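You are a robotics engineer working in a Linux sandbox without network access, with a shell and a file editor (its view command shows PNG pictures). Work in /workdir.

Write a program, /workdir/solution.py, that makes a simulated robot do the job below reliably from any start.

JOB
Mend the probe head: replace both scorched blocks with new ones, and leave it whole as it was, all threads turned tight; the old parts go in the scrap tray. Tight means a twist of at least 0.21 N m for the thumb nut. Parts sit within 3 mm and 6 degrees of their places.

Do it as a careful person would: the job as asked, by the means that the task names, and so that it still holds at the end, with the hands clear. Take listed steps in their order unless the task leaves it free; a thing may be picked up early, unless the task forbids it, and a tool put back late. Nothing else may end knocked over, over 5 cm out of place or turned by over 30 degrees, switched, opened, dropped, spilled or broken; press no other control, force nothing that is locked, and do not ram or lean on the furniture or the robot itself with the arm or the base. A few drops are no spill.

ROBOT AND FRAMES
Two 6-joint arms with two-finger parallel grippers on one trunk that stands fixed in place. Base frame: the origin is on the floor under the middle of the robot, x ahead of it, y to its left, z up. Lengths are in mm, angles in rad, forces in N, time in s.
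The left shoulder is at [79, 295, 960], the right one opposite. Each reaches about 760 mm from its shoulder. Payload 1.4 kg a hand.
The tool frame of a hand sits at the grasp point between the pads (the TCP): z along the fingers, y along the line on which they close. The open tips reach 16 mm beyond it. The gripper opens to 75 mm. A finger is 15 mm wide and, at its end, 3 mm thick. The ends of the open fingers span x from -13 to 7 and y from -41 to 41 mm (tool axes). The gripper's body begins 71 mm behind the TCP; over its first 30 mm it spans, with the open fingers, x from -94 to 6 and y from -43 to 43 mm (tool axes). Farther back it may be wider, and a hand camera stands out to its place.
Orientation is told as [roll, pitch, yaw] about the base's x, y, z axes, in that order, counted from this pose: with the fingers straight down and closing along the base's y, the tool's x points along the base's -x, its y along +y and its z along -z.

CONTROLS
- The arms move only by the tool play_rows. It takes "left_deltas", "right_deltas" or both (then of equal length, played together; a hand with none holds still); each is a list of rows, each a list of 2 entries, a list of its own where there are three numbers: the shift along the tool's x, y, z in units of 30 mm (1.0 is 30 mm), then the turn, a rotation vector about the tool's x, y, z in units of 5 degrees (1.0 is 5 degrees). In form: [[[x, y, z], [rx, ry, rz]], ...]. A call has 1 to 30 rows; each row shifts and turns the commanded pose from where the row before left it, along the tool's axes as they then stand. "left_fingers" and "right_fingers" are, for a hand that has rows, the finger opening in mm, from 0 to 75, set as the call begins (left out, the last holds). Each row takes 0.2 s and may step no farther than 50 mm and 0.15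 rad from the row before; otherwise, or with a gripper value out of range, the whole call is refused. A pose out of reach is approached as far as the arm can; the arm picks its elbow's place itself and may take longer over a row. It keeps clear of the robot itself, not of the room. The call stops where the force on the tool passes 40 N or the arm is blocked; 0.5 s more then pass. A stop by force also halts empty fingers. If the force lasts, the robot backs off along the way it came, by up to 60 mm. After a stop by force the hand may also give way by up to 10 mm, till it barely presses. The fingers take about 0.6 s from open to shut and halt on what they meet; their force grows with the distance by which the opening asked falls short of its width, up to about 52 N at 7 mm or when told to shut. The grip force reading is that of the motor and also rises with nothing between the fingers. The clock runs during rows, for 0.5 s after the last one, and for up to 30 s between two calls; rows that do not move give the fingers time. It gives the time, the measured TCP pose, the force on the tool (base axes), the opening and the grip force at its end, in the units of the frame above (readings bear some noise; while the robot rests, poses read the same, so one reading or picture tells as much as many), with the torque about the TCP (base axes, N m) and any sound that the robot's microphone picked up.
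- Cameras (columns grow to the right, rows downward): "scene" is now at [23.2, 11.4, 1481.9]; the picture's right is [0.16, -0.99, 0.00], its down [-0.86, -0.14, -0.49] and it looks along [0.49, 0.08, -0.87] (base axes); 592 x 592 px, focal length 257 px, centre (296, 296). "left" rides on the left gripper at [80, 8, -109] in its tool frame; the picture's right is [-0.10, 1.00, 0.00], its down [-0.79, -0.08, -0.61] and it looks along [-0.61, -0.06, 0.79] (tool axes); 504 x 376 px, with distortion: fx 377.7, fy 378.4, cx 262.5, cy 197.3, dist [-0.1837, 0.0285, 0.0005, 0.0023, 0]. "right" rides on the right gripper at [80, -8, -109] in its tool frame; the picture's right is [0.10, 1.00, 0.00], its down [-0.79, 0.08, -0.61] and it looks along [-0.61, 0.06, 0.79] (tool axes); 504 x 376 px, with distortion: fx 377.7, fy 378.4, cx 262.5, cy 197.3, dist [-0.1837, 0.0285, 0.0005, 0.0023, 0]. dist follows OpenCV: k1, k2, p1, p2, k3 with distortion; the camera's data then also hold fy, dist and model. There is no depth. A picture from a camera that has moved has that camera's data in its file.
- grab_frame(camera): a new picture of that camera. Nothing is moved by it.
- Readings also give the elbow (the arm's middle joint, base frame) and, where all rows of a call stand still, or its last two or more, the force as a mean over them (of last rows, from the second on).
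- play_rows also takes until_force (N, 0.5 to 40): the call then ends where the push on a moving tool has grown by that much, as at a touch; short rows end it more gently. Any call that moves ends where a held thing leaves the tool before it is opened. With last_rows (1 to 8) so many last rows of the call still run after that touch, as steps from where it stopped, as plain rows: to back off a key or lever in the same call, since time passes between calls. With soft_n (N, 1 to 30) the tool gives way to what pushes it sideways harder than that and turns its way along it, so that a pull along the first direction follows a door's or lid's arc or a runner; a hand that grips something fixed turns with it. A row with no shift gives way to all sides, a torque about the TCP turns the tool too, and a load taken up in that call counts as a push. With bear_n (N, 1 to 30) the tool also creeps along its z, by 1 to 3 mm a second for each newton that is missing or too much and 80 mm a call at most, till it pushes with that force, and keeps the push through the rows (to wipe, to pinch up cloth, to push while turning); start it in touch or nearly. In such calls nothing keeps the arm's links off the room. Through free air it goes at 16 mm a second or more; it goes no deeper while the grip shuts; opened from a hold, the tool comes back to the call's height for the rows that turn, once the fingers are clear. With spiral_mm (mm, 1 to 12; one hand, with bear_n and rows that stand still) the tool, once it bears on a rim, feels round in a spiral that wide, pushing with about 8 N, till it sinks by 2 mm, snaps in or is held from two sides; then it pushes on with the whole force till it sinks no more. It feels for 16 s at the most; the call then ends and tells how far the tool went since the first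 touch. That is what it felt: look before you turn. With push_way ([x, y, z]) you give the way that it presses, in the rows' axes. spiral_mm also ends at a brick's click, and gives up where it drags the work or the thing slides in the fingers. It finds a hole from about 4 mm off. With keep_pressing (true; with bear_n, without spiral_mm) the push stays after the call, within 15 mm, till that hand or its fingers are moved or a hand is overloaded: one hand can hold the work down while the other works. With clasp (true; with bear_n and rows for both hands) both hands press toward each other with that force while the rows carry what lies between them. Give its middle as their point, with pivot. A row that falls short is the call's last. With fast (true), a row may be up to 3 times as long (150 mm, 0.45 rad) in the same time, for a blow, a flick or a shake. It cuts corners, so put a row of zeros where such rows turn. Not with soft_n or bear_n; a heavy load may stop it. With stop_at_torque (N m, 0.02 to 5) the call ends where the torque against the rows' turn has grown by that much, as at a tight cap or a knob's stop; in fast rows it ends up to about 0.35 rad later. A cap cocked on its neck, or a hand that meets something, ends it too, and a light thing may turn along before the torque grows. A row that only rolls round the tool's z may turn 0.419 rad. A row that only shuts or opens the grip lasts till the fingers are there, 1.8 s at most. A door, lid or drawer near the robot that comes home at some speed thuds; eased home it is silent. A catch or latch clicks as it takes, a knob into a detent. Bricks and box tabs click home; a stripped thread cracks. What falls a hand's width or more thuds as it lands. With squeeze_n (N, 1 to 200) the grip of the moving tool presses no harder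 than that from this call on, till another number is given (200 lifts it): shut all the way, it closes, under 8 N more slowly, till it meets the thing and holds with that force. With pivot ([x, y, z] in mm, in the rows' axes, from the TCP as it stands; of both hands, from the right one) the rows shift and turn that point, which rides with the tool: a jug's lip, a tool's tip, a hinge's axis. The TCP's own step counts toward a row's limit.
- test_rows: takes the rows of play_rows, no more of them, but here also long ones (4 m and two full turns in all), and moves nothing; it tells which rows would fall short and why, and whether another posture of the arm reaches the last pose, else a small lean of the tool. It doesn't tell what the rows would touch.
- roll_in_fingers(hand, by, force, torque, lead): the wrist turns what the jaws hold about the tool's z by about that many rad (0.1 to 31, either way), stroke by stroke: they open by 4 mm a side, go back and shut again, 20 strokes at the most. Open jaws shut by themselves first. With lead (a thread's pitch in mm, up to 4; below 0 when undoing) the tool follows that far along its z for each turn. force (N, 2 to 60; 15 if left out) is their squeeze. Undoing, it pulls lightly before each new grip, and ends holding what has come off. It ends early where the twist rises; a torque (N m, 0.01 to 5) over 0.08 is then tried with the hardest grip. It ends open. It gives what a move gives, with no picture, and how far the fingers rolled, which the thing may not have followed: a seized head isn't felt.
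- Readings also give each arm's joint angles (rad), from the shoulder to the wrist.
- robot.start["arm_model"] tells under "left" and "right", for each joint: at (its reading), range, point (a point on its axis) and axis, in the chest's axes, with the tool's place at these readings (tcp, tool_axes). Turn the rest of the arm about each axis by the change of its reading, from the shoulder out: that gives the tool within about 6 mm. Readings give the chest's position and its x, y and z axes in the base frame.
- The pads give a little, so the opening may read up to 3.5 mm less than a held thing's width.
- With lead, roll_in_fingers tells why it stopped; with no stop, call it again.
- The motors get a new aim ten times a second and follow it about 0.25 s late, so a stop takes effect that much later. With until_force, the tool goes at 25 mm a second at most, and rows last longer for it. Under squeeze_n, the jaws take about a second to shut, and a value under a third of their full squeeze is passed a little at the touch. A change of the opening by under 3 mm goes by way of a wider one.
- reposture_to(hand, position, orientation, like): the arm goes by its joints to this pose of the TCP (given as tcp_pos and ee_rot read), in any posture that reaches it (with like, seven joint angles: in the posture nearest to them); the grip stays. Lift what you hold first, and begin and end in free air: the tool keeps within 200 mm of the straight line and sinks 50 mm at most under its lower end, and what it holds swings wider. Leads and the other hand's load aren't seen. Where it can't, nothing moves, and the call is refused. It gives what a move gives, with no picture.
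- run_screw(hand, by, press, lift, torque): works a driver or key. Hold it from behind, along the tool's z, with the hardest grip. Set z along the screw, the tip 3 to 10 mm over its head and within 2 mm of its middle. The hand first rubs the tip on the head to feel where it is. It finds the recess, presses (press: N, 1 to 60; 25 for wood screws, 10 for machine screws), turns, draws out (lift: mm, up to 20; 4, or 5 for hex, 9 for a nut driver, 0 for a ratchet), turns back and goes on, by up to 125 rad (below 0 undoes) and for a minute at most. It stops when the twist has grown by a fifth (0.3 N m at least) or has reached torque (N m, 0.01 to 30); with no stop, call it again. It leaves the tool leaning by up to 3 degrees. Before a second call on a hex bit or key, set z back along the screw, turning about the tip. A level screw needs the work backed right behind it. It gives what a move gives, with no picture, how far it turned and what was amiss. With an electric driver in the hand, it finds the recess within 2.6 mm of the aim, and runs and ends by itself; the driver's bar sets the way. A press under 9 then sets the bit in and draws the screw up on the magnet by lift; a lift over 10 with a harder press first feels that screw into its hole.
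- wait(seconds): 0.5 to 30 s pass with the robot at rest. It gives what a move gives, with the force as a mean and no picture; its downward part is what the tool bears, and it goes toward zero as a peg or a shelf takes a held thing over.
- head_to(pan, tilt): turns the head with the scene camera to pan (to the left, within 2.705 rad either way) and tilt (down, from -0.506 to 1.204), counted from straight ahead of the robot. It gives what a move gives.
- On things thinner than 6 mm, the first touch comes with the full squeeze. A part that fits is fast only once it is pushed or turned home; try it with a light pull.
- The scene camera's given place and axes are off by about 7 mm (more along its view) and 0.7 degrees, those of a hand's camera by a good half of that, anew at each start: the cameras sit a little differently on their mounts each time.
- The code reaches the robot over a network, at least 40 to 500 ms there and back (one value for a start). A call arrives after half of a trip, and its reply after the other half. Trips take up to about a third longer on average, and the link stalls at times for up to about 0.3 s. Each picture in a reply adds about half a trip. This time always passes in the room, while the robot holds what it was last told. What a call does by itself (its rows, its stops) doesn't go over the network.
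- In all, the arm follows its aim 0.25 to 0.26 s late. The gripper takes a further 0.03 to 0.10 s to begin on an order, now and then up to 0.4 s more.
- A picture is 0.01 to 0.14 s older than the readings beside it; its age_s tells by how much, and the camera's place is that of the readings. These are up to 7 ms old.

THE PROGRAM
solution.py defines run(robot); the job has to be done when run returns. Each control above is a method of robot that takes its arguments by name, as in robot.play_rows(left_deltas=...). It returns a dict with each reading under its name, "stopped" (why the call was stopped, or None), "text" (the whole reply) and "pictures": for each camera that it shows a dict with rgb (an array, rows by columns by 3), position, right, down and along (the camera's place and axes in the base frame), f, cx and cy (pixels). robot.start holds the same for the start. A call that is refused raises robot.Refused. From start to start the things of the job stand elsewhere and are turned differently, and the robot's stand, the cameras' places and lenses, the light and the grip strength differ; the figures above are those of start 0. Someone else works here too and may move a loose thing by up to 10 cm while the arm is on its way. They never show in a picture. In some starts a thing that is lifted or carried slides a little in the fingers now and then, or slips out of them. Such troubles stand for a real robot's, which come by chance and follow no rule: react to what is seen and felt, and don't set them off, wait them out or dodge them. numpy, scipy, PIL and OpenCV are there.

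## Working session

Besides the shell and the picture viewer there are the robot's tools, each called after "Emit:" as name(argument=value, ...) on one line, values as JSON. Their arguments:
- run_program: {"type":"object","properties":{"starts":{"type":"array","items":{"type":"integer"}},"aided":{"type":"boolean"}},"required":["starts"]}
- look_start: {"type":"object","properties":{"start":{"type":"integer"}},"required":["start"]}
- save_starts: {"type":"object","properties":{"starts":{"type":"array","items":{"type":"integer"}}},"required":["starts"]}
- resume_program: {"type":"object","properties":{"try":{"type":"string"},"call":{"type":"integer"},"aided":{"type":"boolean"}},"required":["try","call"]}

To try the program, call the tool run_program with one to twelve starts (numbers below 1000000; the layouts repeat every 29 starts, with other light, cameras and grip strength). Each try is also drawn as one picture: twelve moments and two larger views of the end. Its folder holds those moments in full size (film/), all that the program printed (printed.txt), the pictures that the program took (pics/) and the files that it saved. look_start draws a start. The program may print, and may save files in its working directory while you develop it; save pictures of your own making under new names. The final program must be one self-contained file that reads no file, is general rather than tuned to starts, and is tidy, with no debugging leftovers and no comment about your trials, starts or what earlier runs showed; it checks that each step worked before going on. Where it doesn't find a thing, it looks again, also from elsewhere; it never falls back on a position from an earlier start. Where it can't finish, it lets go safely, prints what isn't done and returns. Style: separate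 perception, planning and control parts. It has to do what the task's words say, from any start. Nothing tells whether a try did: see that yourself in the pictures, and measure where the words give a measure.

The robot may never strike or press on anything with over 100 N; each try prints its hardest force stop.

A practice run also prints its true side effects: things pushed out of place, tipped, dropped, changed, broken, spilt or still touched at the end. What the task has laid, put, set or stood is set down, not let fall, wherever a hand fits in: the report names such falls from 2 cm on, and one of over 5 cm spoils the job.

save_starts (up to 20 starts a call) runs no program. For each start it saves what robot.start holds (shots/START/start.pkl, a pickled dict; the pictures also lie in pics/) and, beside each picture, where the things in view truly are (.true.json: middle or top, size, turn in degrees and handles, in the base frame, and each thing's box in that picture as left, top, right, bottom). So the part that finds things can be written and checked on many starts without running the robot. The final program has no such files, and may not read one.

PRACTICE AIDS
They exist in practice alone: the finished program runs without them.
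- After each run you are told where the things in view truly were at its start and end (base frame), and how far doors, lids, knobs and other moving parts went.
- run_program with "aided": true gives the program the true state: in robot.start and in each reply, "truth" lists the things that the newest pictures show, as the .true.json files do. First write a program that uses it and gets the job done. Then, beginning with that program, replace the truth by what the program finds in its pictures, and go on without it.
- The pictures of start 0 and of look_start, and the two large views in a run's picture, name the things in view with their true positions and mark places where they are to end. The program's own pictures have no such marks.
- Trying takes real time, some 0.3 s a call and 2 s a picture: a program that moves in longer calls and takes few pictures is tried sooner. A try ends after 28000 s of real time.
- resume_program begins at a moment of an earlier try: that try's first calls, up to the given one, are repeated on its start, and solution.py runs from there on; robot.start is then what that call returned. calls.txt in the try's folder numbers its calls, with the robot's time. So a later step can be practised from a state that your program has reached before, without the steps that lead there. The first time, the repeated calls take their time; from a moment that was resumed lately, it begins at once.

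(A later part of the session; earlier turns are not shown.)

```bash
cd /workdir && cat src/e_kinematics.py src/f_planning.py
```

```text
# =============================================================================
# Planning, part 1: the arms' kinematics, and how their readings differ from the truth
# =============================================================================


def angle_about(axis, start, end):
    flat = (start * end).sum(-1) - (start * axis).sum(-1) * (end * axis).sum(-1)
    return np.arctan2((np.cross(start, end) * axis).sum(-1), flat)


def hand_pose(position, yaw, tilt=0.0):
    """Fingers down and pointing along the yaw by the tilt; they close level, across the yaw."""
    return poses(position, spins(UP, yaw) @ spins([0, -1, 0], tilt) @ FINGERS_DOWN)


class Linkage:
    """One arm's chain: a swivel, three parallel joints, and a wrist of two crossing ones."""

    def __init__(self, model, chest):
        self.used = [i for i, axis in enumerate(model["axis"]) if np.linalg.norm(axis) > 0.5]
        self.home = np.array(model["at"])[self.used]
        self.limits = np.array(model["range"])[self.used]
        self.points = apply(chest, np.array(model["point"])[self.used])
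        self.axes = unit(np.array(model["axis"])[self.used] @ chest[:3, :3].T)
        self.tool = chest @ pose(model["tcp"], Rotation.from_matrix(np.transpose(model["tool_axes"])).as_matrix())
        self.wrist = self.points[5] + self.axes[5] * (self.axes[5] @ (self.points[4] - self.points[5]))
        self.shoulder = self.points[0]

    def chain(self, joints):
        """The tool's pose, and a point on each joint's axis with that axis, for rows of joint angles."""
        joints = np.asarray(joints)
        axes, shift = np.eye(3), np.zeros(3)
        points, ways = [], []
        for i in range(6):
            step = spins(self.axes[i], joints[..., i] - self.home[i])
            shift = shift + rotate(axes, self.points[i] - step @ self.points[i])
            axes = axes @ step
            points.append(axes @ self.points[i] + shift)
            ways.append(axes @ self.axes[i])
        tool = np.tile(np.eye(4), joints.shape[:-1] + (1, 1))
        tool[..., :3, :3], tool[..., :3, 3] = axes @ self.tool[:3, :3], axes @ self.tool[:3, 3] + shift
        return tool, np.stack(points, -2), np.stack(ways, -2)

    def solve(self, tools):
        """Joint angles for rows of tool poses, and how far each lies inside the joints' ranges (rad)."""
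        swivel, normal = self.axes[0], self.axes[1]
        change = tools[..., :3, :3] @ self.tool[:3, :3].T
        wrist = tools[..., :3, 3] + change @ (self.wrist - self.tool[:3, 3]) - self.shoulder
        first = angle_about(swivel, self.wrist - self.shoulder, wrist)
        change, wrist = spins(swivel, -first) @ change, rotate(spins(swivel, -first), wrist) + self.shoulder
        last_axis = change @ self.axes[5]
        sense = np.sign(np.cross(normal, self.axes[5]) @ self.axes[4])
        pitch = angle_about(normal, self.axes[4], sense * np.cross(normal, last_axis))
        change = spins(normal, -pitch) @ change
        fifth = angle_about(self.axes[4], self.axes[5], change @ self.axes[5])
        sixth = angle_about(self.axes[5], self.axes[4], spins(self.axes[4], -fifth) @ change @ self.axes[4])
        span = wrist - spins(normal, pitch) @ (self.wrist - self.points[3]) - self.points[1]
        upper, fore = self.points[2] - self.points[1], self.points[3] - self.points[2]
        bend = ((span ** 2).sum(-1) - upper @ upper - fore @ fore) / (2 * np.linalg.norm(upper) * np.linalg.norm(fore))
        rest = angle_about(normal, upper, fore)
        third = np.sign(rest) * np.arccos(np.clip(bend, -1, 1)) - rest
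        second = angle_about(normal, upper + spins(normal, third) @ fore, span)
        joints = self.home + np.stack([first, second, third, pitch - second - third, fifth, sixth], -1)
        middle = self.limits.mean(axis=1)
        joints = middle + wrap(joints - middle)
        room = np.minimum(joints - self.limits[:, 0], self.limits[:, 1] - joints)
        room[..., 2] = np.minimum(room[..., 2], 0.4 * np.arccos(np.clip(bend, -1, 1)) - np.maximum(bend - 1, 0) * 5)
        return joints, room.min(axis=-1)


class ArmModel:
    """An arm's linkage, and what pictures have taught about how the tool's true pose differs from its readings."""

    SCATTER = np.r_[[0.9] * 3, [0.2 * DEG] * 3]

    def __init__(self, side, linkage):
        self.side, self.linkage = side, linkage
        size = self.features(linkage.home).shape[-1]
        self.information, self.evidence, self.weights = np.eye(size), np.zeros(size), np.zeros(size)
        self.local_error, self.local_place = np.zeros(6), linkage.tool

    def features(self, joints):
        """The error (shift, turn) at the tool for each cause: joint offsets, sag, the tool's and the arm's mount."""
        tool, points, ways = self.linkage.chain(joints)
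        place, axes = tool[..., None, :3, 3], np.swapaxes(tool[..., :3, :3], -1, -2)
        joint = np.concatenate([np.cross(ways, place - points), ways], -1)
        world, none = np.broadcast_to(np.eye(3), axes.shape), np.zeros(axes.shape)
        causes = [joint * np.array([1, 1, 1.5, 2.5, 2.5, 3])[:, None] * DEG, joint * joint[..., 2:3] / 400 * DEG,
                  np.concatenate([axes, none], -1), np.concatenate([none, axes], -1) * 0.3 * DEG,
                  np.concatenate([world, none], -1) * 8,
                  np.concatenate([np.cross(world, place - [400, 0, 780]), world], -1) * DEG]
        return np.swapaxes(np.concatenate(causes, -2), -1, -2)

    def error(self, joints, read):
        """The learnt error, with what the last picture showed beyond it while the hand stays near."""
        far = (np.linalg.norm(read[..., :3, 3] - self.local_place[:3, 3], axis=-1) / 120
               + np.linalg.norm(read[..., :3, :3] - self.local_place[:3, :3], axis=(-1, -2)))
        return self.features(joints) @ self.weights + np.exp(-far ** 2)[..., None] * self.local_error

    def doubt(self, joints):
        """A square root of the error's covariance."""
        features = self.features(joints)
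        return np.linalg.cholesky(features @ np.linalg.solve(self.information, features.T) + np.diag(self.SCATTER ** 2))

    def learn(self, joints, read, error, information):
        features = self.features(joints)
        trust = np.linalg.solve(np.eye(6) + information @ np.diag(self.SCATTER ** 2), information)
        self.information += features.T @ trust @ features
        self.evidence += features.T @ trust @ error
        self.weights = np.linalg.solve(self.information, self.evidence)
        self.local_error, self.local_place = error - features @ self.weights, read

    def true_pose(self, joints):
        read = self.linkage.chain(joints)[0]
        return corrected(read, self.error(joints, read))

    def aim(self, targets, rounds=3):
        """For true poses: the poses to command, their joint angles, and the room left in the joints."""
        read = np.array(targets)
        for _ in range(rounds):
            read = corrected(targets, -self.error(self.linkage.solve(read)[0], read))
        return (read, *self.linkage.solve(read))


def straight(start, end, step=20.0, angle=0.1):
    """Poses on the straight way to the end, without the start."""
    change = difference(end, start)
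    count = max(1, math.ceil(max(np.linalg.norm(change[:3]) / step, np.linalg.norm(change[3:]) / angle)))
    return corrected(np.tile(start, (count, 1, 1)), np.outer(np.arange(1, count + 1) / count, change))


def paced(linkage, way, step, angle):
    """Rows along a way of poses: no quicker than the given steps or than suits the joints, and slowing at the end."""
    changes = np.array([difference(end, start) for start, end in zip(way, way[1:])])
    efforts = np.max([np.linalg.norm(changes[:, :3], axis=1) / step, np.linalg.norm(changes[:, 3:], axis=1) / angle,
                      np.abs(np.diff(linkage.solve(way)[0][:, :4], axis=0)).max(axis=1) / 0.11], axis=0) + 1e-6
    marks, speeds = np.r_[0, np.cumsum(efforts)], np.zeros(0)
    while speeds.sum() < marks[-1]:
        rows = np.arange(1, len(speeds) + 2)
        speeds = np.minimum(1, np.minimum(0.6 * rows, 0.34 * rows[::-1]))
    reached = np.cumsum(speeds) / speeds.sum() * marks[-1]
    index = np.clip(np.searchsorted(marks, reached) - 1, 0, len(efforts) - 1)
    return corrected(way[index], changes[index] * ((reached - marks[index]) / efforts[index])[:, None])
# =============================================================================
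# Planning, part 2: what stands where, and which poses and ways are free
# =============================================================================

MOUNT = Shape().box(300, 810, 850, 897, x=3)
PARK_RADIUS, PARK_HEIGHT, PARK_SWING = 150.0, 990.0, 14 * DEG
TILTS = np.array([0, 10, 20, 28, 35, 41, 46, -12, -24, -34, -42]) * DEG
LEAST_ROOM, LEAST_GAP, TRAVEL_GAP = 0.05, 0.7, 12.0
# How far a way rises and how far it is drawn toward the shoulder, in the order of preference.
DETOURS = sorted(itertools.product((0, 15, 30, 50, 80, 120, 160, 200), (0, 60, 130, 220, 320)),
                 key=lambda detour: detour[0] + 0.3 * detour[1])


class Part:
    """A loose part. Its state: "fitted" in the head, "loose", "held", "lost" or "scrapped"."""

    def __init__(self, name, kind, place, seat=None):
        self.name, self.kind, self.place, self.seat = name, kind, place, seat
        self.state = "loose" if seat is None else "fitted"
        self.secure = seat is not None

    @property
    def form(self):
        return FORMS[self.kind]


class Scene:
    """Everything that is known about the bench."""

    def __init__(self, head):
        self.head, self.leaflet, self.trays, self.parts, self.bench = head, None, {}, [], BenchMap()
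        self.kept_free = Shape()

    def seat(self, x, height):
        return self.head @ pose([x, 0, height])

    def those(self, kind, *states):
        return [part for part in self.parts if part.kind == kind and (not states or part.state in states)]

    def tray_at(self, point):
        """The colour of the tray that a point lies in, or None."""
        return next((colour for colour, place in self.trays.items() if within(point, place, TRAY_SIZES[colour])), None)

    def floor_at(self, point):
        """How high above the bench a thing stands at this point."""
        if self.those("plate", "fitted") and within(point, self.head, PLATE_SIZE):
            return NUT_SEAT
        return BASE_TOP if within(point, self.head, BASE_SIZE) else TRAY_FLOOR if self.tray_at(point) else 0.0

    def standing(self, place):
        """The pose of a thing that stands upright at this place."""
        return upright([*place[:2, 3], BENCH_Z + self.floor_at(place[:3, 3])], yaw_of(place))

    def move_tray(self, colour, place):
        """Gives a tray a new pose. If that is far from the old one, what stood in it has gone along."""
        old = self.trays[colour]
        place = upright([*place[:2, 3], BENCH_Z], yaw_of(old) + wrap(yaw_of(place) - yaw_of(old), math.pi))
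        for part in self.parts:
            if self.tray_at(part.place[:3, 3]) == colour and not near_each_other(old, place, 12):
                part.place = place @ inverse(old) @ part.place
        self.trays[colour] = place

    def obstacles(self, without=None):
        shape = Shape().add(BASE, self.head, only_hiding=True)
        for x in STUD_X:
            shape.add(STUD, self.seat(x, 0), only_hiding=True)
        for colour, place in self.trays.items():
            shape.add(TRAYS[colour], place, only_hiding=True)
        if self.leaflet is not None:
            shape.add(LEAFLET, self.leaflet, only_hiding=True)
        for part in self.parts:
            if part is not without and part.state not in ("held", "lost"):
                shape.add(part.form.shape, part.place, only_hiding=True)
        return shape

    def landmark(self, without=None):
        """The head with what is fitted to it, in its own frame."""
        shape, to_head = Shape().add(BASE), inverse(self.head)
        fitted = [part for part in self.parts if part.state == "fitted"]
        for part in fitted:
            shape.add(part.form.shape, to_head @ part.place, only_hiding=part is without or not part.secure)
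        for x in STUD_X:
            shape.add(STUD, pose([x, 0, 0]))
        for seat in self.empty_sockets():
            shape.add(SOCKET, to_head @ shifted(seat, -UP * BLOCK_SEAT))
        return shape

    def empty_sockets(self):
        taken = [part.place[:3, 3] for part in self.parts if part.state == "fitted"]
        seats = [self.seat(x, BLOCK_SEAT) for x in SOCKET_X]
        return [seat for seat in seats if all(np.linalg.norm(point - seat[:3, 3]) > 10 for point in taken)]

    def free_spots(self, length, width, yaws, near):
        """Poses on the bare bench for a thing of this size, the nearest and roomiest first."""
        u, v, yaw = (grid.ravel() for grid in np.meshgrid(np.arange(-300, 301, 15), np.arange(-240, 241, 12), yaws))
        places = self.head @ planar(np.column_stack([u, v, 0 * u]), yaw)
        spine = np.outer(np.linspace(-0.5, 0.5, 1 + round(length / width) * 2) * (length - width), [1, 0, 0])
        points = rotate(places[:, None, :3, :3], spine) + places[:, None, :3, 3]
        room = self.bench.room(points).min(axis=1) - width / 2
        places, points, room = places[room > 8], points[room > 8], room[room > 8]
        solids = self.obstacles().solids + self.kept_free.solids
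        room = np.minimum(room, clearance(solids, points + UP * 2, width / 2))
        costs = np.linalg.norm(places[:, :2, 3] - near[:2], axis=1) / 150 + np.maximum(36 - room, 0) / 10
        return ranked(places[room > 8], costs[room > 8])

    def bench_spots(self, part):
        """Poses on the bare bench for a part, near its seat or else near the head."""
        near = (self.head if part.seat is None else part.seat)[:3, 3]
        if part.kind == "plate":
            return self.free_spots(*PLATE_SIZE[:2], np.array([0, 15, -15, 35, -35, 60, -60, 90, -90]) * DEG, near)
        return self.free_spots(36, 36, np.arange(0, 360, 30) * DEG, near)

    def scrap_spots(self):
        """Poses for a block on the floor of the scrap tray, the roomiest first."""
        x, y, yaw = (grid.ravel() for grid in np.meshgrid(np.arange(-24, 25, 12), np.arange(-42, 43, 14),
                                                          np.arange(0, 360, 30) * DEG))
        places = self.trays["red"] @ planar(np.column_stack([x, y, 0 * x + TRAY_FLOOR]), yaw)
        room = self.scrap_room(places)
        return ranked(places[room > 24], np.maximum(38 - room[room > 24], 0) / 12)

    def scrap_room(self, places):
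        """How far poses are inside the scrap tray's walls, and from what stands in it."""
        inside = np.abs(apply(inverse(self.trays["red"]), places[..., :3, 3])[..., :2])
        room = (np.array(TRAY_SIZES["red"][:2]) / 2 - TRAY_WALL - inside).min(axis=-1)
        for part in self.parts:
            if part.state in ("loose", "scrapped"):
                room = np.minimum(room, np.linalg.norm(places[..., :2, 3] - part.place[:2, 3], axis=-1) - 19)
        return room


def within(point, place, size):
    return bool((np.abs(apply(inverse(place), point)[:2]) < np.array(size[:2]) / 2).all())


def ranked(places, costs):
    order = np.argsort(costs)
    return places[order], costs[order]


def clearance(solids, points, radii):
    """For each row of balls, their least distance from the convex solids."""
    points = np.asarray(points, np.float32)
    least = np.full(points.shape[:-2], 60.0)
    if points.size:
        flat = points.reshape(-1, 3)
        middle, half = (flat.max(axis=0) + flat.min(axis=0)) / 2, np.ptp(flat, axis=0) / 2
        for normals, offsets in solids:
            if (normals @ middle - np.abs(normals) @ half - offsets).max() - np.max(radii) < 60:
                gaps = (normals.astype(np.float32) @ flat.T - offsets.astype(np.float32)[:, None]).max(axis=0)
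                least = np.minimum(least, (gaps.reshape(points.shape[:-1]) - radii).min(axis=-1))
    return least


def hand_balls(opening):
    """Balls (x, y, z, radius) that fill out the hand, in the tool's frame. The large ones include a margin."""
    levels = ((17.5, -6, 3), (12, -11, 4), (5, -17, 5), (-2, -23, 6.3), (-10, -30, 7.6), (-28, -45, 15), (-50, -60, 25))
    fingers = [[5.5 + share * (back - 5.5), way * (opening / 2 + out * thickness * (1 - 0.6 * share)), z, 0]
               for z, back, thickness in levels for share in (0, 0.5, 1) for out in (0, 1) for way in (-1, 1)]
    body = [[x, y, -86, 21] for x in (-80, -45, -10) for y in (-30, 0, 30)]
    rest = [[86, 0, -116, 31], [40, 0, -125, 22], [-44, 0, -135, 45], [-44, 0, -185, 45], [-44, 0, -240, 58]]
    return np.array(fingers + body + rest, float)


def park_pose(model, swing=PARK_SWING):
    """High and near its own shoulder, swung outward a little."""
    yaw = math.copysign(1, model.linkage.shoulder[1]) * swing
    return hand_pose([*model.linkage.shoulder[:2] + PARK_RADIUS * np.array([math.cos(yaw), math.sin(yaw)]),
                      PARK_HEIGHT], yaw)


def sweep(model, start, end):
    """The way by the joints, kept to an even slope."""
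    ends = model.aim(np.array([start, end]))[1]
    shares = np.linspace(0, 1, 2 + int(np.abs(ends[1] - ends[0]) @ [40, 25, 25, 15, 15, 9]))[1:]
    tools = model.true_pose(ends[0] + np.outer(shares, ends[1] - ends[0]))
    level = tools.copy()
    level[:, 2, 3] = start[2, 3] + shares * (end[2, 3] - start[2, 3])
    return level if model.aim(level, 2)[2].min() > 0.02 else tools


class Space:
    """The room that one arm has, with the other one parked. The part is the one that it grips or is to grip."""

    def __init__(self, model, scene, opening, part=None, hold=None):
        self.model, self.balls = model, hand_balls(opening)
        parked = Shape().box(300, 190, PARK_HEIGHT - 25, 1400, 190, -1.12 * model.linkage.shoulder[1])
        self.solids = scene.obstacles(part).solids + MOUNT.solids + parked.solids + [(UP[None], np.array([BENCH_Z]))]
        self.load = None if part is None or hold is None else apply(hold, part.form.corners)

    def gaps(self, tools, loaded=False):
        balls = self.balls
        if loaded and self.load is not None:
            balls = np.vstack([balls, np.column_stack([self.load, np.zeros(len(self.load))])])
        points = balls[:, :3] @ np.swapaxes(tools[:, :3, :3], 1, 2) + tools[:, None, :3, 3]
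        return clearance(self.solids, points, balls[:, 3])

    def costs(self, tools, rise=25.0):
        """How awkward each pose is; endless where the hand can't be there, or can't rise from there."""
        room = self.model.linkage.solve(tools)[1]
        near = np.flatnonzero(room > -0.6)
        costs = np.full(len(tools), np.inf)
        if len(near):
            room = np.minimum(*(self.model.aim(shifted(tools[near], UP * up), 2)[2] for up in (0, rise)))
            near, room = near[room > LEAST_ROOM], room[room > LEAST_ROOM]
            gaps = self.gaps(tools[near])
            gaps = np.minimum(gaps, self.gaps(shifted(tools[near], UP * rise)))
            tilt = np.arccos(np.clip(-tools[near, 2, 2], -1, 1))
            costs[near] = np.where(gaps > LEAST_GAP, 2 * tilt ** 2 + 6 * np.maximum(0.25 - room, 0)
                                   + 0.15 * np.maximum(5 - gaps, 0), np.inf)
        return costs

    def route(self, start, goal):
        """Poses on a free way: up, across and down, as low as it can be. None if there is none."""
        ends = np.array([start, goal])
        needs = np.minimum(self.gaps(ends, True), TRAVEL_GAP) - 1.5
        direct = straight(start, goal, 8)
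        if near_each_other(start, goal, 45) and self.gaps(direct, True).min() > needs.min():
            return direct
        outward = (ends[:, :3, 3] - self.model.linkage.shoulder) * [1, 1, 0]
        best, best_spare = None, -6.0
        for rise, pull in DETOURS:
            raised = shifted(ends, np.maximum(ends[:, 2, 3].min() + rise - ends[:, 2, 3], 0)[:, None] * UP)
            pulls = np.clip(np.linalg.norm(outward, axis=1) - 240, 0, pull)
            first, last = turning = shifted(raised, -unit(outward) * pulls[:, None])
            if (pull and pulls.max() < 0.5 * pull) or self.model.aim(turning, 2)[2].min() < 0.02:
                continue
            out, back = polyline(start, raised[0], first), polyline(last, raised[1], goal)
            across = sweep(self.model, first, last)
            spare = min(self.gaps(across, True).min() - (TRAVEL_GAP - 1.5), self.gaps(out, True).min() - needs[0],
                        self.gaps(back, True).min() - needs[1])
            way = np.concatenate([out, across, back])
            if spare > best_spare and self.model.aim(way[3:], 2)[2].min() > 0:
                best, best_spare = way, spare
            if best_spare >= 0:
                break
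        return best


def polyline(*corners):
    return np.concatenate([straight(start, end, 12) for start, end in zip(corners, corners[1:])])


def near_each_other(a, b, distance=25.0):
    change = difference(a, b)
    return np.linalg.norm(change[:3]) < distance and np.linalg.norm(change[3:]) < 10 * DEG


def squared(hold):
    """A part's pose in the tool's frame once the closing fingers have turned its nearest face square to them."""
    axis = hold[:3, np.abs(hold[1, :3]).argmax()]
    spin = np.cross(axis * np.sign(axis[1]), [0, 1, 0])
    return pose(hold[:3, 3], turn(unit(spin) * math.asin(min(1.0, np.linalg.norm(spin)))) @ hold[:3, :3])
```

```bash
cd /workdir && cat src/g_grasps.py src/h_arm.py
```

```text
# =============================================================================
# Planning, part 3: grips, strokes and places to look from
# =============================================================================

TIP_CORNERS = np.array([[5.5, 0, 17.5], [-4, 0, 17.5], [-8.5, 0, 14.8]])
STROKE_OPENING = 41.0


def grip_pose(point, yaw, tilt):
    """The hand with its pads over a point, and the lowest corner of its tips as high as that point."""
    axes = hand_pose(np.zeros(3), yaw, tilt)[..., :3, :3]
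    lowest = (axes[..., 2, :] @ TIP_CORNERS.T).min(axis=-1)
    return poses(point - rotate(axes, PAD) * [1, 1, 0] - lowest[..., None] * UP, axes)


class Grip:
    """A pose of one hand round a part: the width that it will hold, and how far it opens on the way there."""

    def __init__(self, side, tool, width, opening, cost, skew=0.0):
        self.side, self.tool, self.width, self.opening, self.cost, self.skew = side, tool, width, opening, cost, skew
        self.target = None


def grip_choices(part):
    """Each way to take hold of a part as it lies: the point for the tips, the yaws, the width and a cost."""
    form, place = part.form, part.place
    middle = apply(place, form.middle)
    underside = middle[2] - np.abs(place[2, :3]) @ form.size / 2
    for lift, extra in zip(form.tip_heights, (0, 0.4)):
        point = np.r_[middle[:2], underside + lift]
        if part.kind == "nut" and lean_of(place) < 0.5:
            yield point, np.arange(0, 360, 15) * DEG, form.size[0], 0.0, extra
            continue
        for axis in form.grip_axes:
            if abs(place[2, axis]) > 0.4:
                continue
            yaw, width = math.atan2(place[1, axis], place[0, axis]), form.size[axis]
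            for skew in ((0, 12, 24, 36, 45) if part.kind == "new" and part.state == "loose" else (0,)):
                yaws = yaw + np.unique(np.add.outer([-90, 90], [-skew, skew])) * DEG
                yield point, yaws, width, skew * DEG, extra + skew / 10


def grips(model, scene, part, tilts=TILTS):
    """The grips that one arm can take on a part, the best first."""
    found = []
    for point, yaws, width, skew, extra in grip_choices(part):
        tools = grip_pose(point, *(grid.ravel() for grid in np.meshgrid(yaws, tilts)))
        for play, narrow in ((12.0, 0.0), (6.0, 0.7)):
            opening = width + play + 20 * math.sin(skew)
            costs = Space(model, scene, opening, part).costs(tools) + extra + narrow
            found += [Grip(model.side, tool, width, opening, cost, skew)
                      for tool, cost in zip(tools[np.isfinite(costs)], costs[np.isfinite(costs)])]
            tools = tools[~np.isfinite(costs)]
    return sorted(found, key=lambda grip: grip.cost)


def best_target(model, scene, part, hold, width, targets):
    """The best of the targets (poses and their costs) for a held part, with its cost; None if none will do."""
    places, costs = targets
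    space = Space(model, scene, width + 8, part)
    for first in range(0, len(places), 400):
        batch = slice(first, first + 400)
        totals = space.costs(places[batch] @ inverse(hold)) + costs[batch]
        if np.isfinite(totals).any():
            return places[batch][totals.argmin()], totals.min()
    return None, np.inf


def best_hop(models, scene, part, targets, effort=None, straight_only=False, tilts=TILTS):
    """The best grip that takes a part to one of the targets, or None. Effort: a further cost for each grip."""
    choices = [(grip.cost + (effort(grip) if effort else 0), grip, model) for model in models
               for grip in grips(model, scene, part, tilts) if not (straight_only and grip.skew)]
    best, best_cost = None, np.inf
    for cost, grip, model in sorted(choices, key=lambda choice: choice[0])[:60]:
        if cost + targets[1].min(initial=np.inf) > best_cost - 0.2:
            break
        hold = inverse(grip.tool) @ part.place
        grip.target, extra = best_target(model, scene, part, hold, grip.width, targets)
        if cost + extra < best_cost:
            best, best_cost = grip, cost + extra
    return best


def relay_spots(models, scene, part, targets, tilts):
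    """Spots on the bench from which an arm can take a part on to one of the targets."""
    places, costs = (values[:3000] for values in scene.bench_spots(part))
    for target in targets[0][::max(1, len(targets[0]) // 12)]:
        arrived = Part(part.name, part.kind, target, target)
        choices = [(grip, model) for model in models for grip in grips(model, scene, arrived, tilts)]
        if choices and len(places):
            grip, model = min(choices, key=lambda choice: choice[0].cost)
            space, tool = Space(model, scene, grip.opening + 10, part), inverse(target) @ grip.tool
            turns = (0,) if part.kind == "plate" else (0, math.pi)
            costs = costs + np.min([space.costs(places @ upright([0, 0, 0], yaw) @ tool) for yaw in turns], axis=0)
            return ranked(places[np.isfinite(costs)], costs[np.isfinite(costs)])
    return places[:0], costs[:0]


class Strokes:
    """How one arm turns a nut: with this tilt, between two yaws."""

    def __init__(self, side, tilt, low, high):
        self.side, self.tilt, self.low, self.high = side, tilt, low, high

    def tool(self, nut_bottom, yaw):
        return grip_pose(nut_bottom + UP * FORMS["nut"].tip_heights[0], yaw, self.tilt)

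    def yaw(self, tool):
        middle = (self.low + self.high) / 2
        return middle + wrap(math.atan2(-tool[0, 1], tool[1, 1]) - middle)


def plan_strokes(models, scene, nut):
    """The arm and tilt that give the longest strokes on a nut's stud, or None."""
    best, best_score = None, -np.inf
    for model in models:
        space = Space(model, scene, STROKE_OPENING, nut)
        toward = nut.seat[:3, 3] - model.linkage.shoulder
        yaws = math.atan2(toward[1], toward[0]) + np.arange(-135, 136, 3) * DEG
        for tilt in np.arange(0, 41, 5) * DEG:
            costs = space.costs(Strokes(model.side, tilt, 0, 0).tool(nut.seat[:3, 3], yaws), 30)
            for steps in (60, 50, 40, 30, 20):
                worst = np.lib.stride_tricks.sliding_window_view(costs, steps + 1).max(axis=1)
                score = 2 * math.log(steps) - worst.min() - 0.6 * tilt
                if score > best_score:
                    first = worst.argmin()
                    best, best_score = Strokes(model.side, tilt, yaws[first], yaws[first + steps]), score
    return best


def viewpoints(model, scene, point, distance):
    """Poses from which the hand's camera sees a point above the fingers, and their costs."""
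    eye, sight = np.array([80.0, 0.0, -109.0]), unit(np.array([-0.45, 0.0, 0.89]))
    yaws, tilts = (grid.ravel() for grid in np.meshgrid(np.arange(0, 360, 15), [-25, -12, 0, 12, 24, 36]))
    axes = hand_pose(np.zeros(3), yaws * DEG, tilts * DEG)[:, :3, :3]
    tools = poses(point - axes @ (eye + sight * distance), axes)
    space = Space(model, scene, FULL_OPENING)
    costs = space.costs(tools, 0) + 4 * (1 + (axes @ sight)[:, 2]) + np.maximum(45 - space.gaps(tools), 0) / 15
    screen = Shape().add(MOUNT)
    if scene.leaflet is not None:
        screen.add(LEAFLET, scene.leaflet, only_hiding=True)
    hidden = [screen.hides(apply(tool, eye), point[None])[0] for tool in tools]
    return tools, np.where(hidden, np.inf, costs)


def standoff(tool, distance):
    """The pose from which the hand looks at what it is about to grip."""
    return shifted(tool, unit(UP - 0.6 * tool[:3, 2]) * distance)
# =============================================================================
# Control, part 1: moving one arm and keeping track of where its hand truly is
# =============================================================================

ROW_SHIFT, ROW_TURN, ROWS_PER_CALL = 30.0, 5 * DEG, 30


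class Trouble(Exception):
    """A step did not work out."""


class NoWay(Trouble):
    """No free way to a pose was found, and nothing has moved."""


class Link:
    """The robot, with its newest readings."""

    def __init__(self, robot):
        self.robot, self.readings = robot, robot.start
        self.balances = {camera: Picture(data).balance for camera, data in robot.start["pictures"].items()}

    def call(self, name, **arguments):
        try:
            reply = getattr(self.robot, name)(**arguments)
        except self.robot.Refused as refusal:
            raise Trouble(f"{name} was refused: {refusal}") from refusal
        if "left_tcp_pos" in reply:
            self.readings = reply
        return reply

    def picture(self, camera):
        """A picture, taken once the arms have stopped swaying."""
        self.call("wait", seconds=0.6)
        picture = Picture(self.call("grab_frame", camera=camera)["pictures"][camera], self.balances[camera])
        self.balances[camera] = picture.balance
        return picture


class Arm:
    """One arm. Poses are true ones in the base frame, unless they are called read or commanded."""

    def __init__(self, link, side):
        self.link, self.side = link, side
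        start = link.robot.start
        chest = pose(start["chest position"], Rotation.from_matrix(np.transpose(start["chest axes"])).as_matrix())
        self.model = ArmModel(side, Linkage(start["arm_model"][side], chest))
        self.command = self.read()
        self.tool_in_camera = inverse(Picture(start["pictures"][side]).given_pose) @ self.read()
        self.parked, self.calibrated = False, False
        self.load, self.hold, self.width = None, None, 0.0

    def reading(self, name):
        return np.array(self.link.readings[f"{self.side}_{name}"], float)

    def opening(self):
        return float(self.reading("gripper_width"))

    def read(self):
        axes = Rotation.from_euler("xyz", self.reading("ee_rot")).as_matrix() @ FINGERS_DOWN
        return pose(self.reading("tcp_pos"), axes)

    def joints(self):
        return self.model.linkage.solve(self.read())[0]

    def where(self):
        return corrected(self.read(), self.model.error(self.joints(), self.read()))

    def camera(self):
        return self.where() @ inverse(self.tool_in_camera)

    def picture(self):
        """A picture with the fingers masked. Until the arm is calibrated, they show where the camera sits."""
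        picture = self.link.picture(self.side)
        if not self.calibrated:
            fit = find_tool(picture, self.side, self.opening(), self.tool_in_camera)
            self.tool_in_camera = fit.place if fit.support > 0.5 else self.tool_in_camera
        hide_fingers(picture, self.side, self.opening(), self.tool_in_camera)
        return picture

    def locate(self, picture, shape, place, hint=None):
        """The hand's true pose from a picture of a shape whose place is known, and how sure that is; or None."""
        axes, guess = self.camera()[:3, :3].T, inverse(self.camera()) @ place
        best = None
        for widening in (1.5, 4.0):
            root = self.model.doubt(self.joints()) * widening
            shifts, turns = axes @ root[:3], axes @ root[3:]
            twists = np.vstack([shifts + np.cross(self.tool_in_camera[:3, 3], turns.T).T, turns])
            fits = [fit_shape(picture, shape, guess, twists)]
            if fits[0].support < 0.62 or np.abs(turns).max() > DEG:
                fits.append(fit_shape(picture, shape, guess, twists, search_shape(picture, shape, guess, twists)))
            if hint is not None:
                fits.append(fit_shape(picture, shape, guess, twists, inverse(self.camera()) @ hint))
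            fit = max(fits, key=lambda each: each.support)
            if fit.support > (0.45 if best is None else best[0] + 0.05) and fit.count > 25:
                scale = np.linalg.inv(root)
                best = (fit.support, place @ inverse(fit.place) @ self.tool_in_camera,
                        scale.T @ (fit.information - np.eye(6)) @ scale)
            if fit.support > 0.55 or fit.count < 10 or not self.calibrated:
                break
        return best and best[1:]

    def learn(self, tool, information):
        self.model.learn(self.joints(), self.read(), difference(tool, self.read()), information)

    def learn_height(self, change):
        self.learn(shifted(self.where(), UP * change), np.diag([0, 0, 0.5, 0, 0, 0]))

    def height(self):
        return self.where()[2, 3]

    def lag(self):
        """How far the command is ahead of the hand: a shift and a turn."""
        return difference(self.command, self.read())

    def anchor(self):
        """In free air the command lies about the reading: draws the reckoned command a little toward that."""
        lag, creep = self.lag(), np.r_[[0.4] * 3, [0.08 * DEG] * 3]
        limits = np.r_[[5.0] * 3, [1.4 * DEG] * 3]
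        self.command = corrected(self.read(), np.clip(lag - np.clip(0.25 * lag, -creep, creep), -limits, limits))

    def play(self, commands, fingers=None, **options):
        """Runs the commanded pose through the given ones. Gives the reason if that ended early, else None."""
        self.parked = False
        for first in range(0, len(commands), ROWS_PER_CALL):
            rows, reached = [], self.command
            for command in commands[first:first + ROWS_PER_CALL]:
                step = inverse(reached) @ command
                rows.append([(step[:3, 3] / ROW_SHIFT).tolist(), (turn_vector(step) / ROW_TURN).tolist()])
                reached = command
            arguments = {f"{self.side}_deltas": rows, **options}
            if fingers is not None:
                arguments[f"{self.side}_fingers"] = float(min(fingers, FULL_OPENING))
            reply = self.link.call("play_rows", **arguments)
            self.command = reached
            if reply["stopped"] or "out of reach" in reply["text"]:
                self.command = self.read()
                return reply["stopped"] or "the pose is out of reach"
        return None

    def glide(self, commands, step=36.0, angle=0.14, pause=0, **options):
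        """Runs smoothly through commanded poses, after some rows of rest for the fingers."""
        way = np.concatenate([self.command[None], straight(self.command, commands[0], 10), commands[1:]])
        return self.play([self.command] * pause + list(paced(self.model.linkage, way, step, angle)), **options)

    def follow(self, way, **options):
        return self.glide(self.model.aim(np.array(way))[0], **options)

    def move(self, target, step=24.0, **options):
        return self.follow([target], step=step, **options)

    def nudge(self, change, step=16.0, **options):
        """Moves the commanded pose by a shift and a turn, whatever the hand is doing."""
        return self.glide(corrected(self.command, np.r_[change, 0, 0, 0][:6])[None], step, **options)

    def settle(self, target, within=0.8, angle=0.7 * DEG, tries=5, height=None):
        """Leads the command on until the hand, which trails it, is at the target. Only for free air."""
        for _ in range(tries):
            miss = difference(target, self.where())
            if (np.linalg.norm(miss[:2]) < within and abs(miss[2]) < (height or within)
                    and np.linalg.norm(miss[3:]) < angle):
                return True
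            if self.nudge(miss * 0.9) or np.abs(self.lag()[:3]).max() > 9:
                return False
        return False

    def set_fingers(self, opening):
        return self.play([self.command], fingers=opening)

    def holds(self):
        return self.load is not None and self.opening() > 0.55 * self.width

    def load_place(self):
        return self.where() @ self.hold
```

```bash
cd /workdir && cat src/i_looking.py src/j_handling.py
```

```text
# =============================================================================
# Control, part 2: going places and looking
# =============================================================================


class Looker:
    """The two arms and the head camera, with what they have found out about the bench."""

    def __init__(self, robot):
        self.link = Link(robot)
        self.arms = {side: Arm(self.link, side) for side in ("left", "right")}
        self.models = [arm.model for arm in self.arms.values()]
        self.scene = None

    def draw_in(self, arm, swing=PARK_SWING):
        """Parks an arm before anything is known: straight back toward its shoulder, then round."""
        outward = arm.where()[:2, 3] - arm.model.linkage.shoulder[:2]
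        now = math.atan2(outward[1], outward[0]) * math.copysign(1, arm.model.linkage.shoulder[1])
        back, parked = park_pose(arm.model, now), park_pose(arm.model, swing)
        way = np.concatenate([sweep(arm.model, arm.where(), back), sweep(arm.model, back, parked)])
        self.check(arm, arm.follow(way))
        arm.parked = swing == PARK_SWING

    def park(self, arm):
        if not arm.parked:
            self.go(arm, park_pose(arm.model))
            arm.parked = True

    def travel(self, arm, goal, fingers=None):
        for other in self.arms.values():
            if other is not arm:
                self.park(other)
        self.go(arm, goal, fingers)

    def go(self, arm, goal, fingers=None):
        space = Space(arm.model, self.scene, max(arm.opening(), fingers or 0), arm.load, arm.hold)
        way = space.route(arm.where(), goal)
        if way is None:
            raise NoWay(f"there is no free way for the {arm.side} hand")
        self.check(arm, arm.follow(way, step=26 if arm.load else 36, fingers=fingers))

    def check(self, arm, stop=None):
        """Raises trouble if the load is gone or the last move was stopped."""
        if arm.load and not arm.holds():
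            part, part.place, part.state = arm.load, arm.load_place(), "lost"
            arm.load = None
            raise Trouble(f"the {part.name} slipped out of the fingers")
        if stop:
            raise Trouble(f"the {arm.side} hand was stopped: {stop}")

    def overview(self, pan, tilt=1.0):
        """A view of the head camera, with the robot's own mount masked."""
        self.link.call("head_to", pan=float(pan), tilt=float(tilt))
        picture = self.link.picture("scene")
        view = View(picture, picture.given_pose)
        mask = np.zeros(picture.hidden.shape, np.uint8)
        cv2.fillPoly(mask, [view.pixels(ring(170, 830, 897) + [80, 0, 0])[0].astype(np.int32)], 1)
        picture.hidden = mask > 0
        return view

    def survey(self):
        """Finds the head, the trays, the leaflet and the bare bench, with the arms in two places if need be."""
        unread = []
        for swing, pan in ((PARK_SWING, 0.0), (-45 * DEG, 0.0), (-45 * DEG, -0.7), (-45 * DEG, 0.7),
                           (PARK_SWING, -0.7), (PARK_SWING, 0.7)):
            for arm in self.arms.values():
                self.draw_in(arm, swing)
            unread.append(self.overview(pan))
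            head = None if self.scene else find_head(unread[-1])
            if head is not None:
                self.scene = Scene(head)
            while self.scene and unread:
                self.read_overview(unread.pop())
            if self.scene and len(self.scene.trays) == 2 and self.scene.leaflet is not None:
                break
        for arm in self.arms.values():
            if not arm.parked:
                self.draw_in(arm)
        if self.scene is None or len(self.scene.trays) < 2:
            raise Trouble("the probe head or a tray is not to be seen")

    def read_overview(self, view):
        scene = self.scene
        scene.bench.add(view)
        for colour in sorted(TRAYS.keys() - scene.trays.keys()):
            fit = find_tray(view, colour, scene.head[:3, 3])
            if fit:
                scene.trays[colour] = on_bench(fit.place)
        if scene.leaflet is None:
            scene.leaflet = find_leaflet(view, scene.head)

    def look(self, arm, without=None, free=True):
        """A view of a hand's camera. Where it shows the head, a hand in free air learns its true pose by it."""
        picture, scene = arm.picture(), self.scene
        self.check(arm)
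        shape = scene.landmark(without)
        if arm.load:
            shape.add(arm.load.form.shape, inverse(scene.head) @ arm.load_place(), only_hiding=True)
        hint = None if arm.calibrated else find_head(View(picture, arm.camera()))
        found = arm.locate(picture, shape, scene.head, hint)
        if free:
            arm.anchor()
            if found:
                arm.learn(*found)
        tool = found[0] if found else arm.where()
        return View(picture, tool @ inverse(arm.tool_in_camera), tool, bool(found))

    def effort(self, side, tools):
        """A small cost for the way that a hand has to go."""
        arm = self.arms[side]
        joints = arm.model.linkage.solve(tools)[0]
        return 0.25 * np.abs(joints - arm.joints()).max(axis=-1) + 0.3 * arm.parked

    def view_pose(self, models, point, distance, unlike):
        """The best arm and pose from which to see a point, turned away from some earlier poses."""
        choices = []
        for model in models:
            tools, costs = viewpoints(model, self.scene, point, distance)
            for other in unlike:
                costs = costs + np.maximum(1.6 - np.linalg.norm(tools[:, :3, :3] - other[:3, :3], axis=(1, 2)), 0) * 2
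            costs = costs + self.effort(model.side, tools)
            choices.append((costs.min(), model.side, tools[costs.argmin()]))
        cost, side, tool = min(choices, key=lambda choice: choice[0])
        if not np.isfinite(cost):
            raise NoWay("no hand can get a view of that place")
        return self.arms[side], tool

    def calibrate(self, arm):
        """Lets a hand find itself by two pictures of the head, before it first goes near anything."""
        seen, fixes = [], 0
        while not arm.calibrated:
            if len(seen) == 5:
                raise Trouble(f"the {arm.side} camera does not find the head")
            point = self.scene.head[:3, 3] + UP * 30
            seen.append(self.view_pose([arm.model], point, 230 if fixes else 290, seen)[1])
            self.travel(arm, seen[-1], FULL_OPENING)
            fixes += self.look(arm).fixed
            arm.calibrated = fixes == 2

    def views_of(self, point, distance, count=3, without=None):
        """Goes and looks at a point from one side after another. Gives each view with its arm."""
        seen = []
        for _ in range(count):
            try:
                arm = self.view_pose(self.models, point, distance, seen)[0]
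                self.calibrate(arm)
                seen.append(self.view_pose([arm.model], point, distance, seen)[1])
                self.travel(arm, seen[-1], FULL_OPENING)
            except NoWay:
                continue
            yield arm, self.look(arm, without)

    def views_round(self, point, without=None):
        """Views of a point, and then of the places round it."""
        middle = np.r_[point[:2], BENCH_Z + 15]
        yield from self.views_of(middle, 260, 2, without)
        for offset in circle(120, sides=6):
            yield from self.views_of(middle + np.r_[offset, 0], 280, 1, without)

    def see_tray(self, colour, view):
        """Renews a tray's pose from a view. Tells whether the view shows it."""
        place = self.scene.trays[colour]
        fit = fit_tray(view, colour, place) or find_tray(view, colour, place[:3, 3])
        if fit:
            self.scene.move_tray(colour, fit.place)
        return bool(fit)

    def unknown_parts(self, kind, view, without=None):
        """Fits of the parts of a kind that a view shows, apart from those known to stand there."""
        scene = self.scene
        known = [part.place[:2, 3] for part in scene.those(kind, "fitted", "loose", "scrapped") if part is not without]
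        return [fit for fit in find_resting(view, FORMS[kind], scene.floor_at, scene.obstacles(without))
                if all(np.linalg.norm(fit.place[:2, 3] - point) > 15 for point in known)]

    def see_part(self, arm, part, view):
        """Renews the pose of a part that stands somewhere, also if it has been moved. Tells whether it is seen."""
        scene = self.scene
        if scene.tray_at(part.place[:3, 3]):
            self.see_tray(scene.tray_at(part.place[:3, 3]), view)
        guess = scene.standing(part.place)
        fit = fit_resting(view, part.form, guess, scene.obstacles(part)) or min(
            self.unknown_parts(part.kind, view, part), default=None,
            key=lambda each: np.linalg.norm(each.place[:2, 3] - guess[:2, 3]))
        if fit is None:
            return False
        yaw = yaw_of(guess) + wrap(yaw_of(fit.place) - yaw_of(guess), math.pi)
        part.place = scene.standing(upright(fit.place[:3, 3], yaw))
        part.state = "scrapped" if part.kind == "old" and scene.tray_at(part.place[:3, 3]) == "red" else "loose"
        arm.learn_height(float(np.clip(part.place[2, 3] - fit.place[2, 3], -6, 6)))
        return True

    def is_seated(self, part, view):
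        """Whether a view shows a part sitting in its seat."""
        fit = fit_resting(view, part.form, part.seat, self.scene.obstacles(part), 1.0, 2 * DEG)
        if fit is None or not view.fixed:
            return False
        miss = difference(fit.place, part.seat)
        return np.linalg.norm(miss[:2]) < 2.5 and abs(miss[2]) < 2.5 and abs(miss[5]) < 5 * DEG

    def search(self, part):
        """Looks for a part round the place where it last was."""
        for arm, view in self.views_round(part.place[:3, 3]):
            for colour in TRAYS:
                self.see_tray(colour, view)
            if part.seat is not None and part.kind != "old" and self.is_seated(part, view):
                part.place, part.state, part.secure = part.seat, "fitted", part.kind != "nut"
                return
            if self.see_part(arm, part, view):
                return
        raise Trouble(f"the {part.name} is not to be found")

    def search_tray(self, colour):
        if not any(self.see_tray(colour, view) for _, view in self.views_round(self.scene.trays[colour][:3, 3])):
            raise Trouble(f"the {colour} tray is not to be found")
# =============================================================================
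# Control, part 3: handling the parts
# Targets are given as functions that tell poses and their costs, since each look may change them.
# =============================================================================

FITTING_TILTS = TILTS[np.abs(TILTS) < 30 * DEG]


class Handler(Looker):
    """Picks parts up, puts them down, and fits them to the head."""

    def pick(self, part, targets, models=None, **limits):
        """Takes a part with a grip that suits one of the targets. Gives the arm, or None if there is no such grip."""
        looked = None
        for _ in range(7):
            grip = best_hop(models or self.models, self.scene, part, targets(),
                            lambda each: self.effort(each.side, each.tool), **limits)
            if grip is None:
                return None
            arm = self.arms[grip.side]
            if not arm.calibrated:
                self.calibrate(arm)
            elif looked and looked.side == grip.side and near_each_other(looked.tool, grip.tool):
                self.take(arm, part, grip)
                return arm
            else:
                self.travel(arm, standoff(grip.tool, 36), grip.opening)
                self.make_sure_of(arm, part)
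                looked = grip
        raise Trouble(f"no grip on the {part.name} could be settled on")

    def make_sure_of(self, arm, part):
        view = self.look(arm, part)
        if part.state == "fitted":
            if not view.fixed:
                raise Trouble("the camera does not find the head under the hand")
        elif not self.see_part(arm, part, view):
            part.state = "lost"
            raise Trouble(f"the {part.name} is no longer where it was")

    def take(self, arm, part, grip):
        """From just above a part: goes down round it, grips it and lifts it clear."""
        above = shifted(grip.tool, UP * (part.form.height - part.form.middle[2] + 4))
        self.check(arm, arm.move(above, fingers=grip.opening))
        arm.settle(above, 1.2, 1.0 * DEG, 2, 3.0)
        stop = arm.nudge(UP * (grip.tool[2, 3] - arm.height() - 0.5), 9, until_force=14)
        if stop or arm.height() > grip.tool[2, 3] + 4:
            raise Trouble(f"the fingers met something on their way down to the {part.name}")
        arm.settle(grip.tool, 1.5, 1.2 * DEG, 2, 0.7)
        arm.set_fingers(0)
        if not grip.width - 4.5 < arm.opening() < grip.width + 2.5:
            found = arm.opening()
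            arm.set_fingers(grip.opening)
            raise Trouble(f"the fingers closed to {found:.0f} mm, which is not the {part.name}")
        height = 24 if part.state == "fitted" else 18
        self.grasped(arm, part, grip.width)
        self.check(arm, arm.nudge(UP * height, 8))
        if arm.lag()[2] > 7:
            raise Trouble(f"the {part.name} does not come up")

    def grasped(self, arm, part, width):
        hold = inverse(arm.where()) @ part.place
        hold[1, 3] -= apply(hold, part.form.middle)[1]
        arm.load, arm.hold, arm.width = part, squared(hold), width
        part.state, part.secure = "held", False

    def fetch(self, part, targets, models=None, tilts=FITTING_TILTS):
        """Takes a part with a grip that suits one of the targets, by way of the bench if need be."""
        for _ in range(3):
            arm = self.pick(part, targets, models, straight_only=True, tilts=tilts)
            if arm:
                return arm
            spots = partial(relay_spots, models or self.models, self.scene, part, targets(), tilts)
            arm = self.pick(part, spots)
            if arm is None:
                break
            self.set_aside(arm, spots)
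        raise Trouble(f"no hand can take the {part.name} to its place")

    def look_with_load(self, arm, free=True):
        """A view that also renews how the held part sits in the fingers."""
        view = self.look(arm, free=free)
        hold = fit_held(view, arm.load.form, arm.hold)
        if hold is not None:
            arm.hold = hold
        return view

    def sink(self, arm, drop=0.0, limit=8):
        """Lowers the hand by a drop, and on in short steps until it no longer follows."""
        if drop > 0.5:
            self.check(arm, arm.nudge(-UP * drop, 8))
        for _ in range(limit):
            before = arm.height()
            self.check(arm, arm.nudge(-UP * 2.5))
            if before - arm.height() < 1.2:
                break

    def let_go(self, arm, state, place):
        part, arm.load = arm.load, None
        part.place, part.state = place, state
        arm.set_fingers(arm.opening() + 9)
        self.check(arm, arm.nudge(UP * 30, 12))

    def put_down(self, arm, targets, hover, is_free):
        """Sets the held part down on the best of the targets that a look shows to be free."""
        part, tried = arm.load, []
        for _ in range(8):
            places, costs = targets()
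            fresh = np.array([not any(near_each_other(place, other, 20) for other in tried) for place in places], bool)
            place = best_target(arm.model, self.scene, part, arm.hold, arm.width, (places[fresh], costs[fresh]))[0]
            if place is None:
                break
            tried.append(place)
            try:
                self.travel(arm, shifted(place, UP * hover) @ inverse(arm.hold))
            except NoWay:
                continue
            if is_free(self.look_with_load(arm), place):
                tool = place @ inverse(arm.hold)
                self.check(arm, arm.move(shifted(tool, UP * 7), 12))
                self.sink(arm, arm.height() - tool[2, 3], 4)
                return self.let_go(arm, "loose", self.scene.standing(arm.load_place()))
        raise Trouble(f"there is no place to set the {part.name} down")

    def set_aside(self, arm, spots=None):
        """Stands the held part on the bare bench."""
        form = arm.load.form

        def is_free(view, place):
            others = Shape().add(form.shape, arm.load_place()).add(self.scene.obstacles())
            return is_bare(view, apply(place, ring(*form.size[:2] + 10, 0, 6)), others)

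        self.put_down(arm, spots or partial(self.scene.bench_spots, arm.load), 18, is_free)

    def scrap(self, part):
        """Stands an old block in the scrap tray."""
        scene = self.scene

        def is_free(view, place):
            if not self.see_tray("red", view):
                self.set_aside(arm)
                self.search_tray("red")
                raise Trouble("the scrap tray was no longer where it had been")
            return scene.scrap_room(place) > 22 and np.isfinite(
                best_target(arm.model, scene, part, arm.hold, arm.width, (place[None], np.zeros(1)))[1])

        arm = self.fetch(part, scene.scrap_spots, tilts=TILTS)
        self.put_down(arm, scene.scrap_spots, TRAY_SIZES["red"][2] + 6, is_free)
        self.make_sure_of(arm, part)

    def align(self, arm, seat):
        """Holds the part just short of entering its seat, by what the camera shows of the part and of the head."""
        form = arm.load.form
        self.travel(arm, shifted(seat, UP * form.hover) @ inverse(arm.hold))
        for _ in range(4):
            if not self.look_with_load(arm).fixed:
                raise Trouble("the camera does not find the head under the hand")
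            tool = shifted(seat, UP * (form.rim + 3)) @ inverse(arm.hold)
            miss = difference(tool, arm.where())
            if np.linalg.norm(miss[:2]) < 0.6 and abs(miss[2]) < 2 and np.linalg.norm(miss[3:]) < 0.6 * DEG:
                break
            if miss[2] < -6:
                arm.settle(shifted(tool, -UP * miss[2]), 1.5, 1.0 * DEG, 2, 4.0)
                self.check(arm, arm.nudge(UP * (tool[2, 3] + 1 - arm.height()), 10))
            arm.settle(tool, 0.4, 0.35 * DEG, 6, 1.5)

    def circle_round(self, arm, radius, swing=0.0):
        """Leads the command out and back along a spiral, swinging it to and fro about the upright."""
        shares = np.linspace(0, 1, 25)[1:]
        angles, sizes = 6 * math.pi * shares, np.minimum(0.4 + 0.75 * shares, 4.2 * (1 - shares))
        changes = np.zeros((len(shares), 6))
        changes[:, 0], changes[:, 1] = radius * sizes * np.cos(angles), radius * sizes * np.sin(angles)
        changes[:, 5] = swing * sizes * np.sin(1.7 * angles)
        self.check(arm, arm.play(corrected(np.tile(arm.command, (len(changes), 1, 1)), changes)))

    def feel_in(self, arm, seat):
        """Lowers the aligned part onto its seat, feeling round where it catches. Tells whether it got there."""
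        form = arm.load.form
        self.sink(arm, arm.load_place()[2, 3] - seat[2, 3] - form.rim)
        for radius in (3.0, 5.0, 7.0):
            if arm.load_place()[2, 3] < seat[2, 3] + 2.5:
                break
            self.check(arm, arm.nudge(UP * 1.5))
            self.circle_round(arm, radius, radius * 8 / form.size[0] * DEG)
            self.sink(arm)
        self.check(arm, arm.nudge(-UP * 3))
        view = self.look_with_load(arm, free=False)
        return np.linalg.norm((view.tool @ arm.hold)[:3, 3] - seat[:3, 3]) < 3.0

    def fit(self, part, seats):
        """Puts a block or the plate on one of the seats."""
        targets = np.array(seats), np.zeros(len(seats))
        arm = self.fetch(part, lambda: targets)
        for _ in range(4):
            seat = best_target(arm.model, self.scene, part, arm.hold, arm.width, targets)[0]
            if seat is None:
                raise Trouble(f"the {part.name} sits too far askew in the fingers")
            self.align(arm, seat)
            if self.feel_in(arm, seat):
                part.seat = seat
                self.let_go(arm, "fitted", seat)
                return self.check_seat(arm, part)
            self.check(arm, arm.nudge(UP * (seat[2, 3] + part.form.hover - arm.load_place()[2, 3] - arm.lag()[2]), 8))
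        raise Trouble(f"the {part.name} does not go in")

    def check_seat(self, arm, part):
        """Looks at a part that has just been fitted, from elsewhere too if it doesn't seem to be in its seat."""
        further = (view for _, view in self.views_of(part.seat[:3, 3], 200, 2, part))
        part.secure = any(self.is_seated(part, view) for view in itertools.chain([self.look(arm, part)], further))
        if not part.secure:
            part.state = "lost"
            raise Trouble(f"the {part.name} is not in its seat")

    def come_clear(self, arm):
        """After trouble: lets go of what isn't a load, or of a load that is stuck, and rises."""
        if arm.load and not arm.holds():
            arm.load.place, arm.load.state, arm.load = arm.load_place(), "lost", None
        if not arm.load and arm.reading("grasp_force") > 10:
            arm.set_fingers(arm.opening() + 10)
        if Space(arm.model, self.scene, arm.opening(), arm.load, arm.hold).gaps(arm.where()[None], True)[0] < 15:
            stop = arm.nudge(UP * (25 - arm.lag()[2]), 8, until_force=25)
            if arm.load and (stop or arm.lag()[2] > 7):
                arm.nudge(-UP * arm.lag()[2])
                self.let_go(arm, "lost", arm.load_place())
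```

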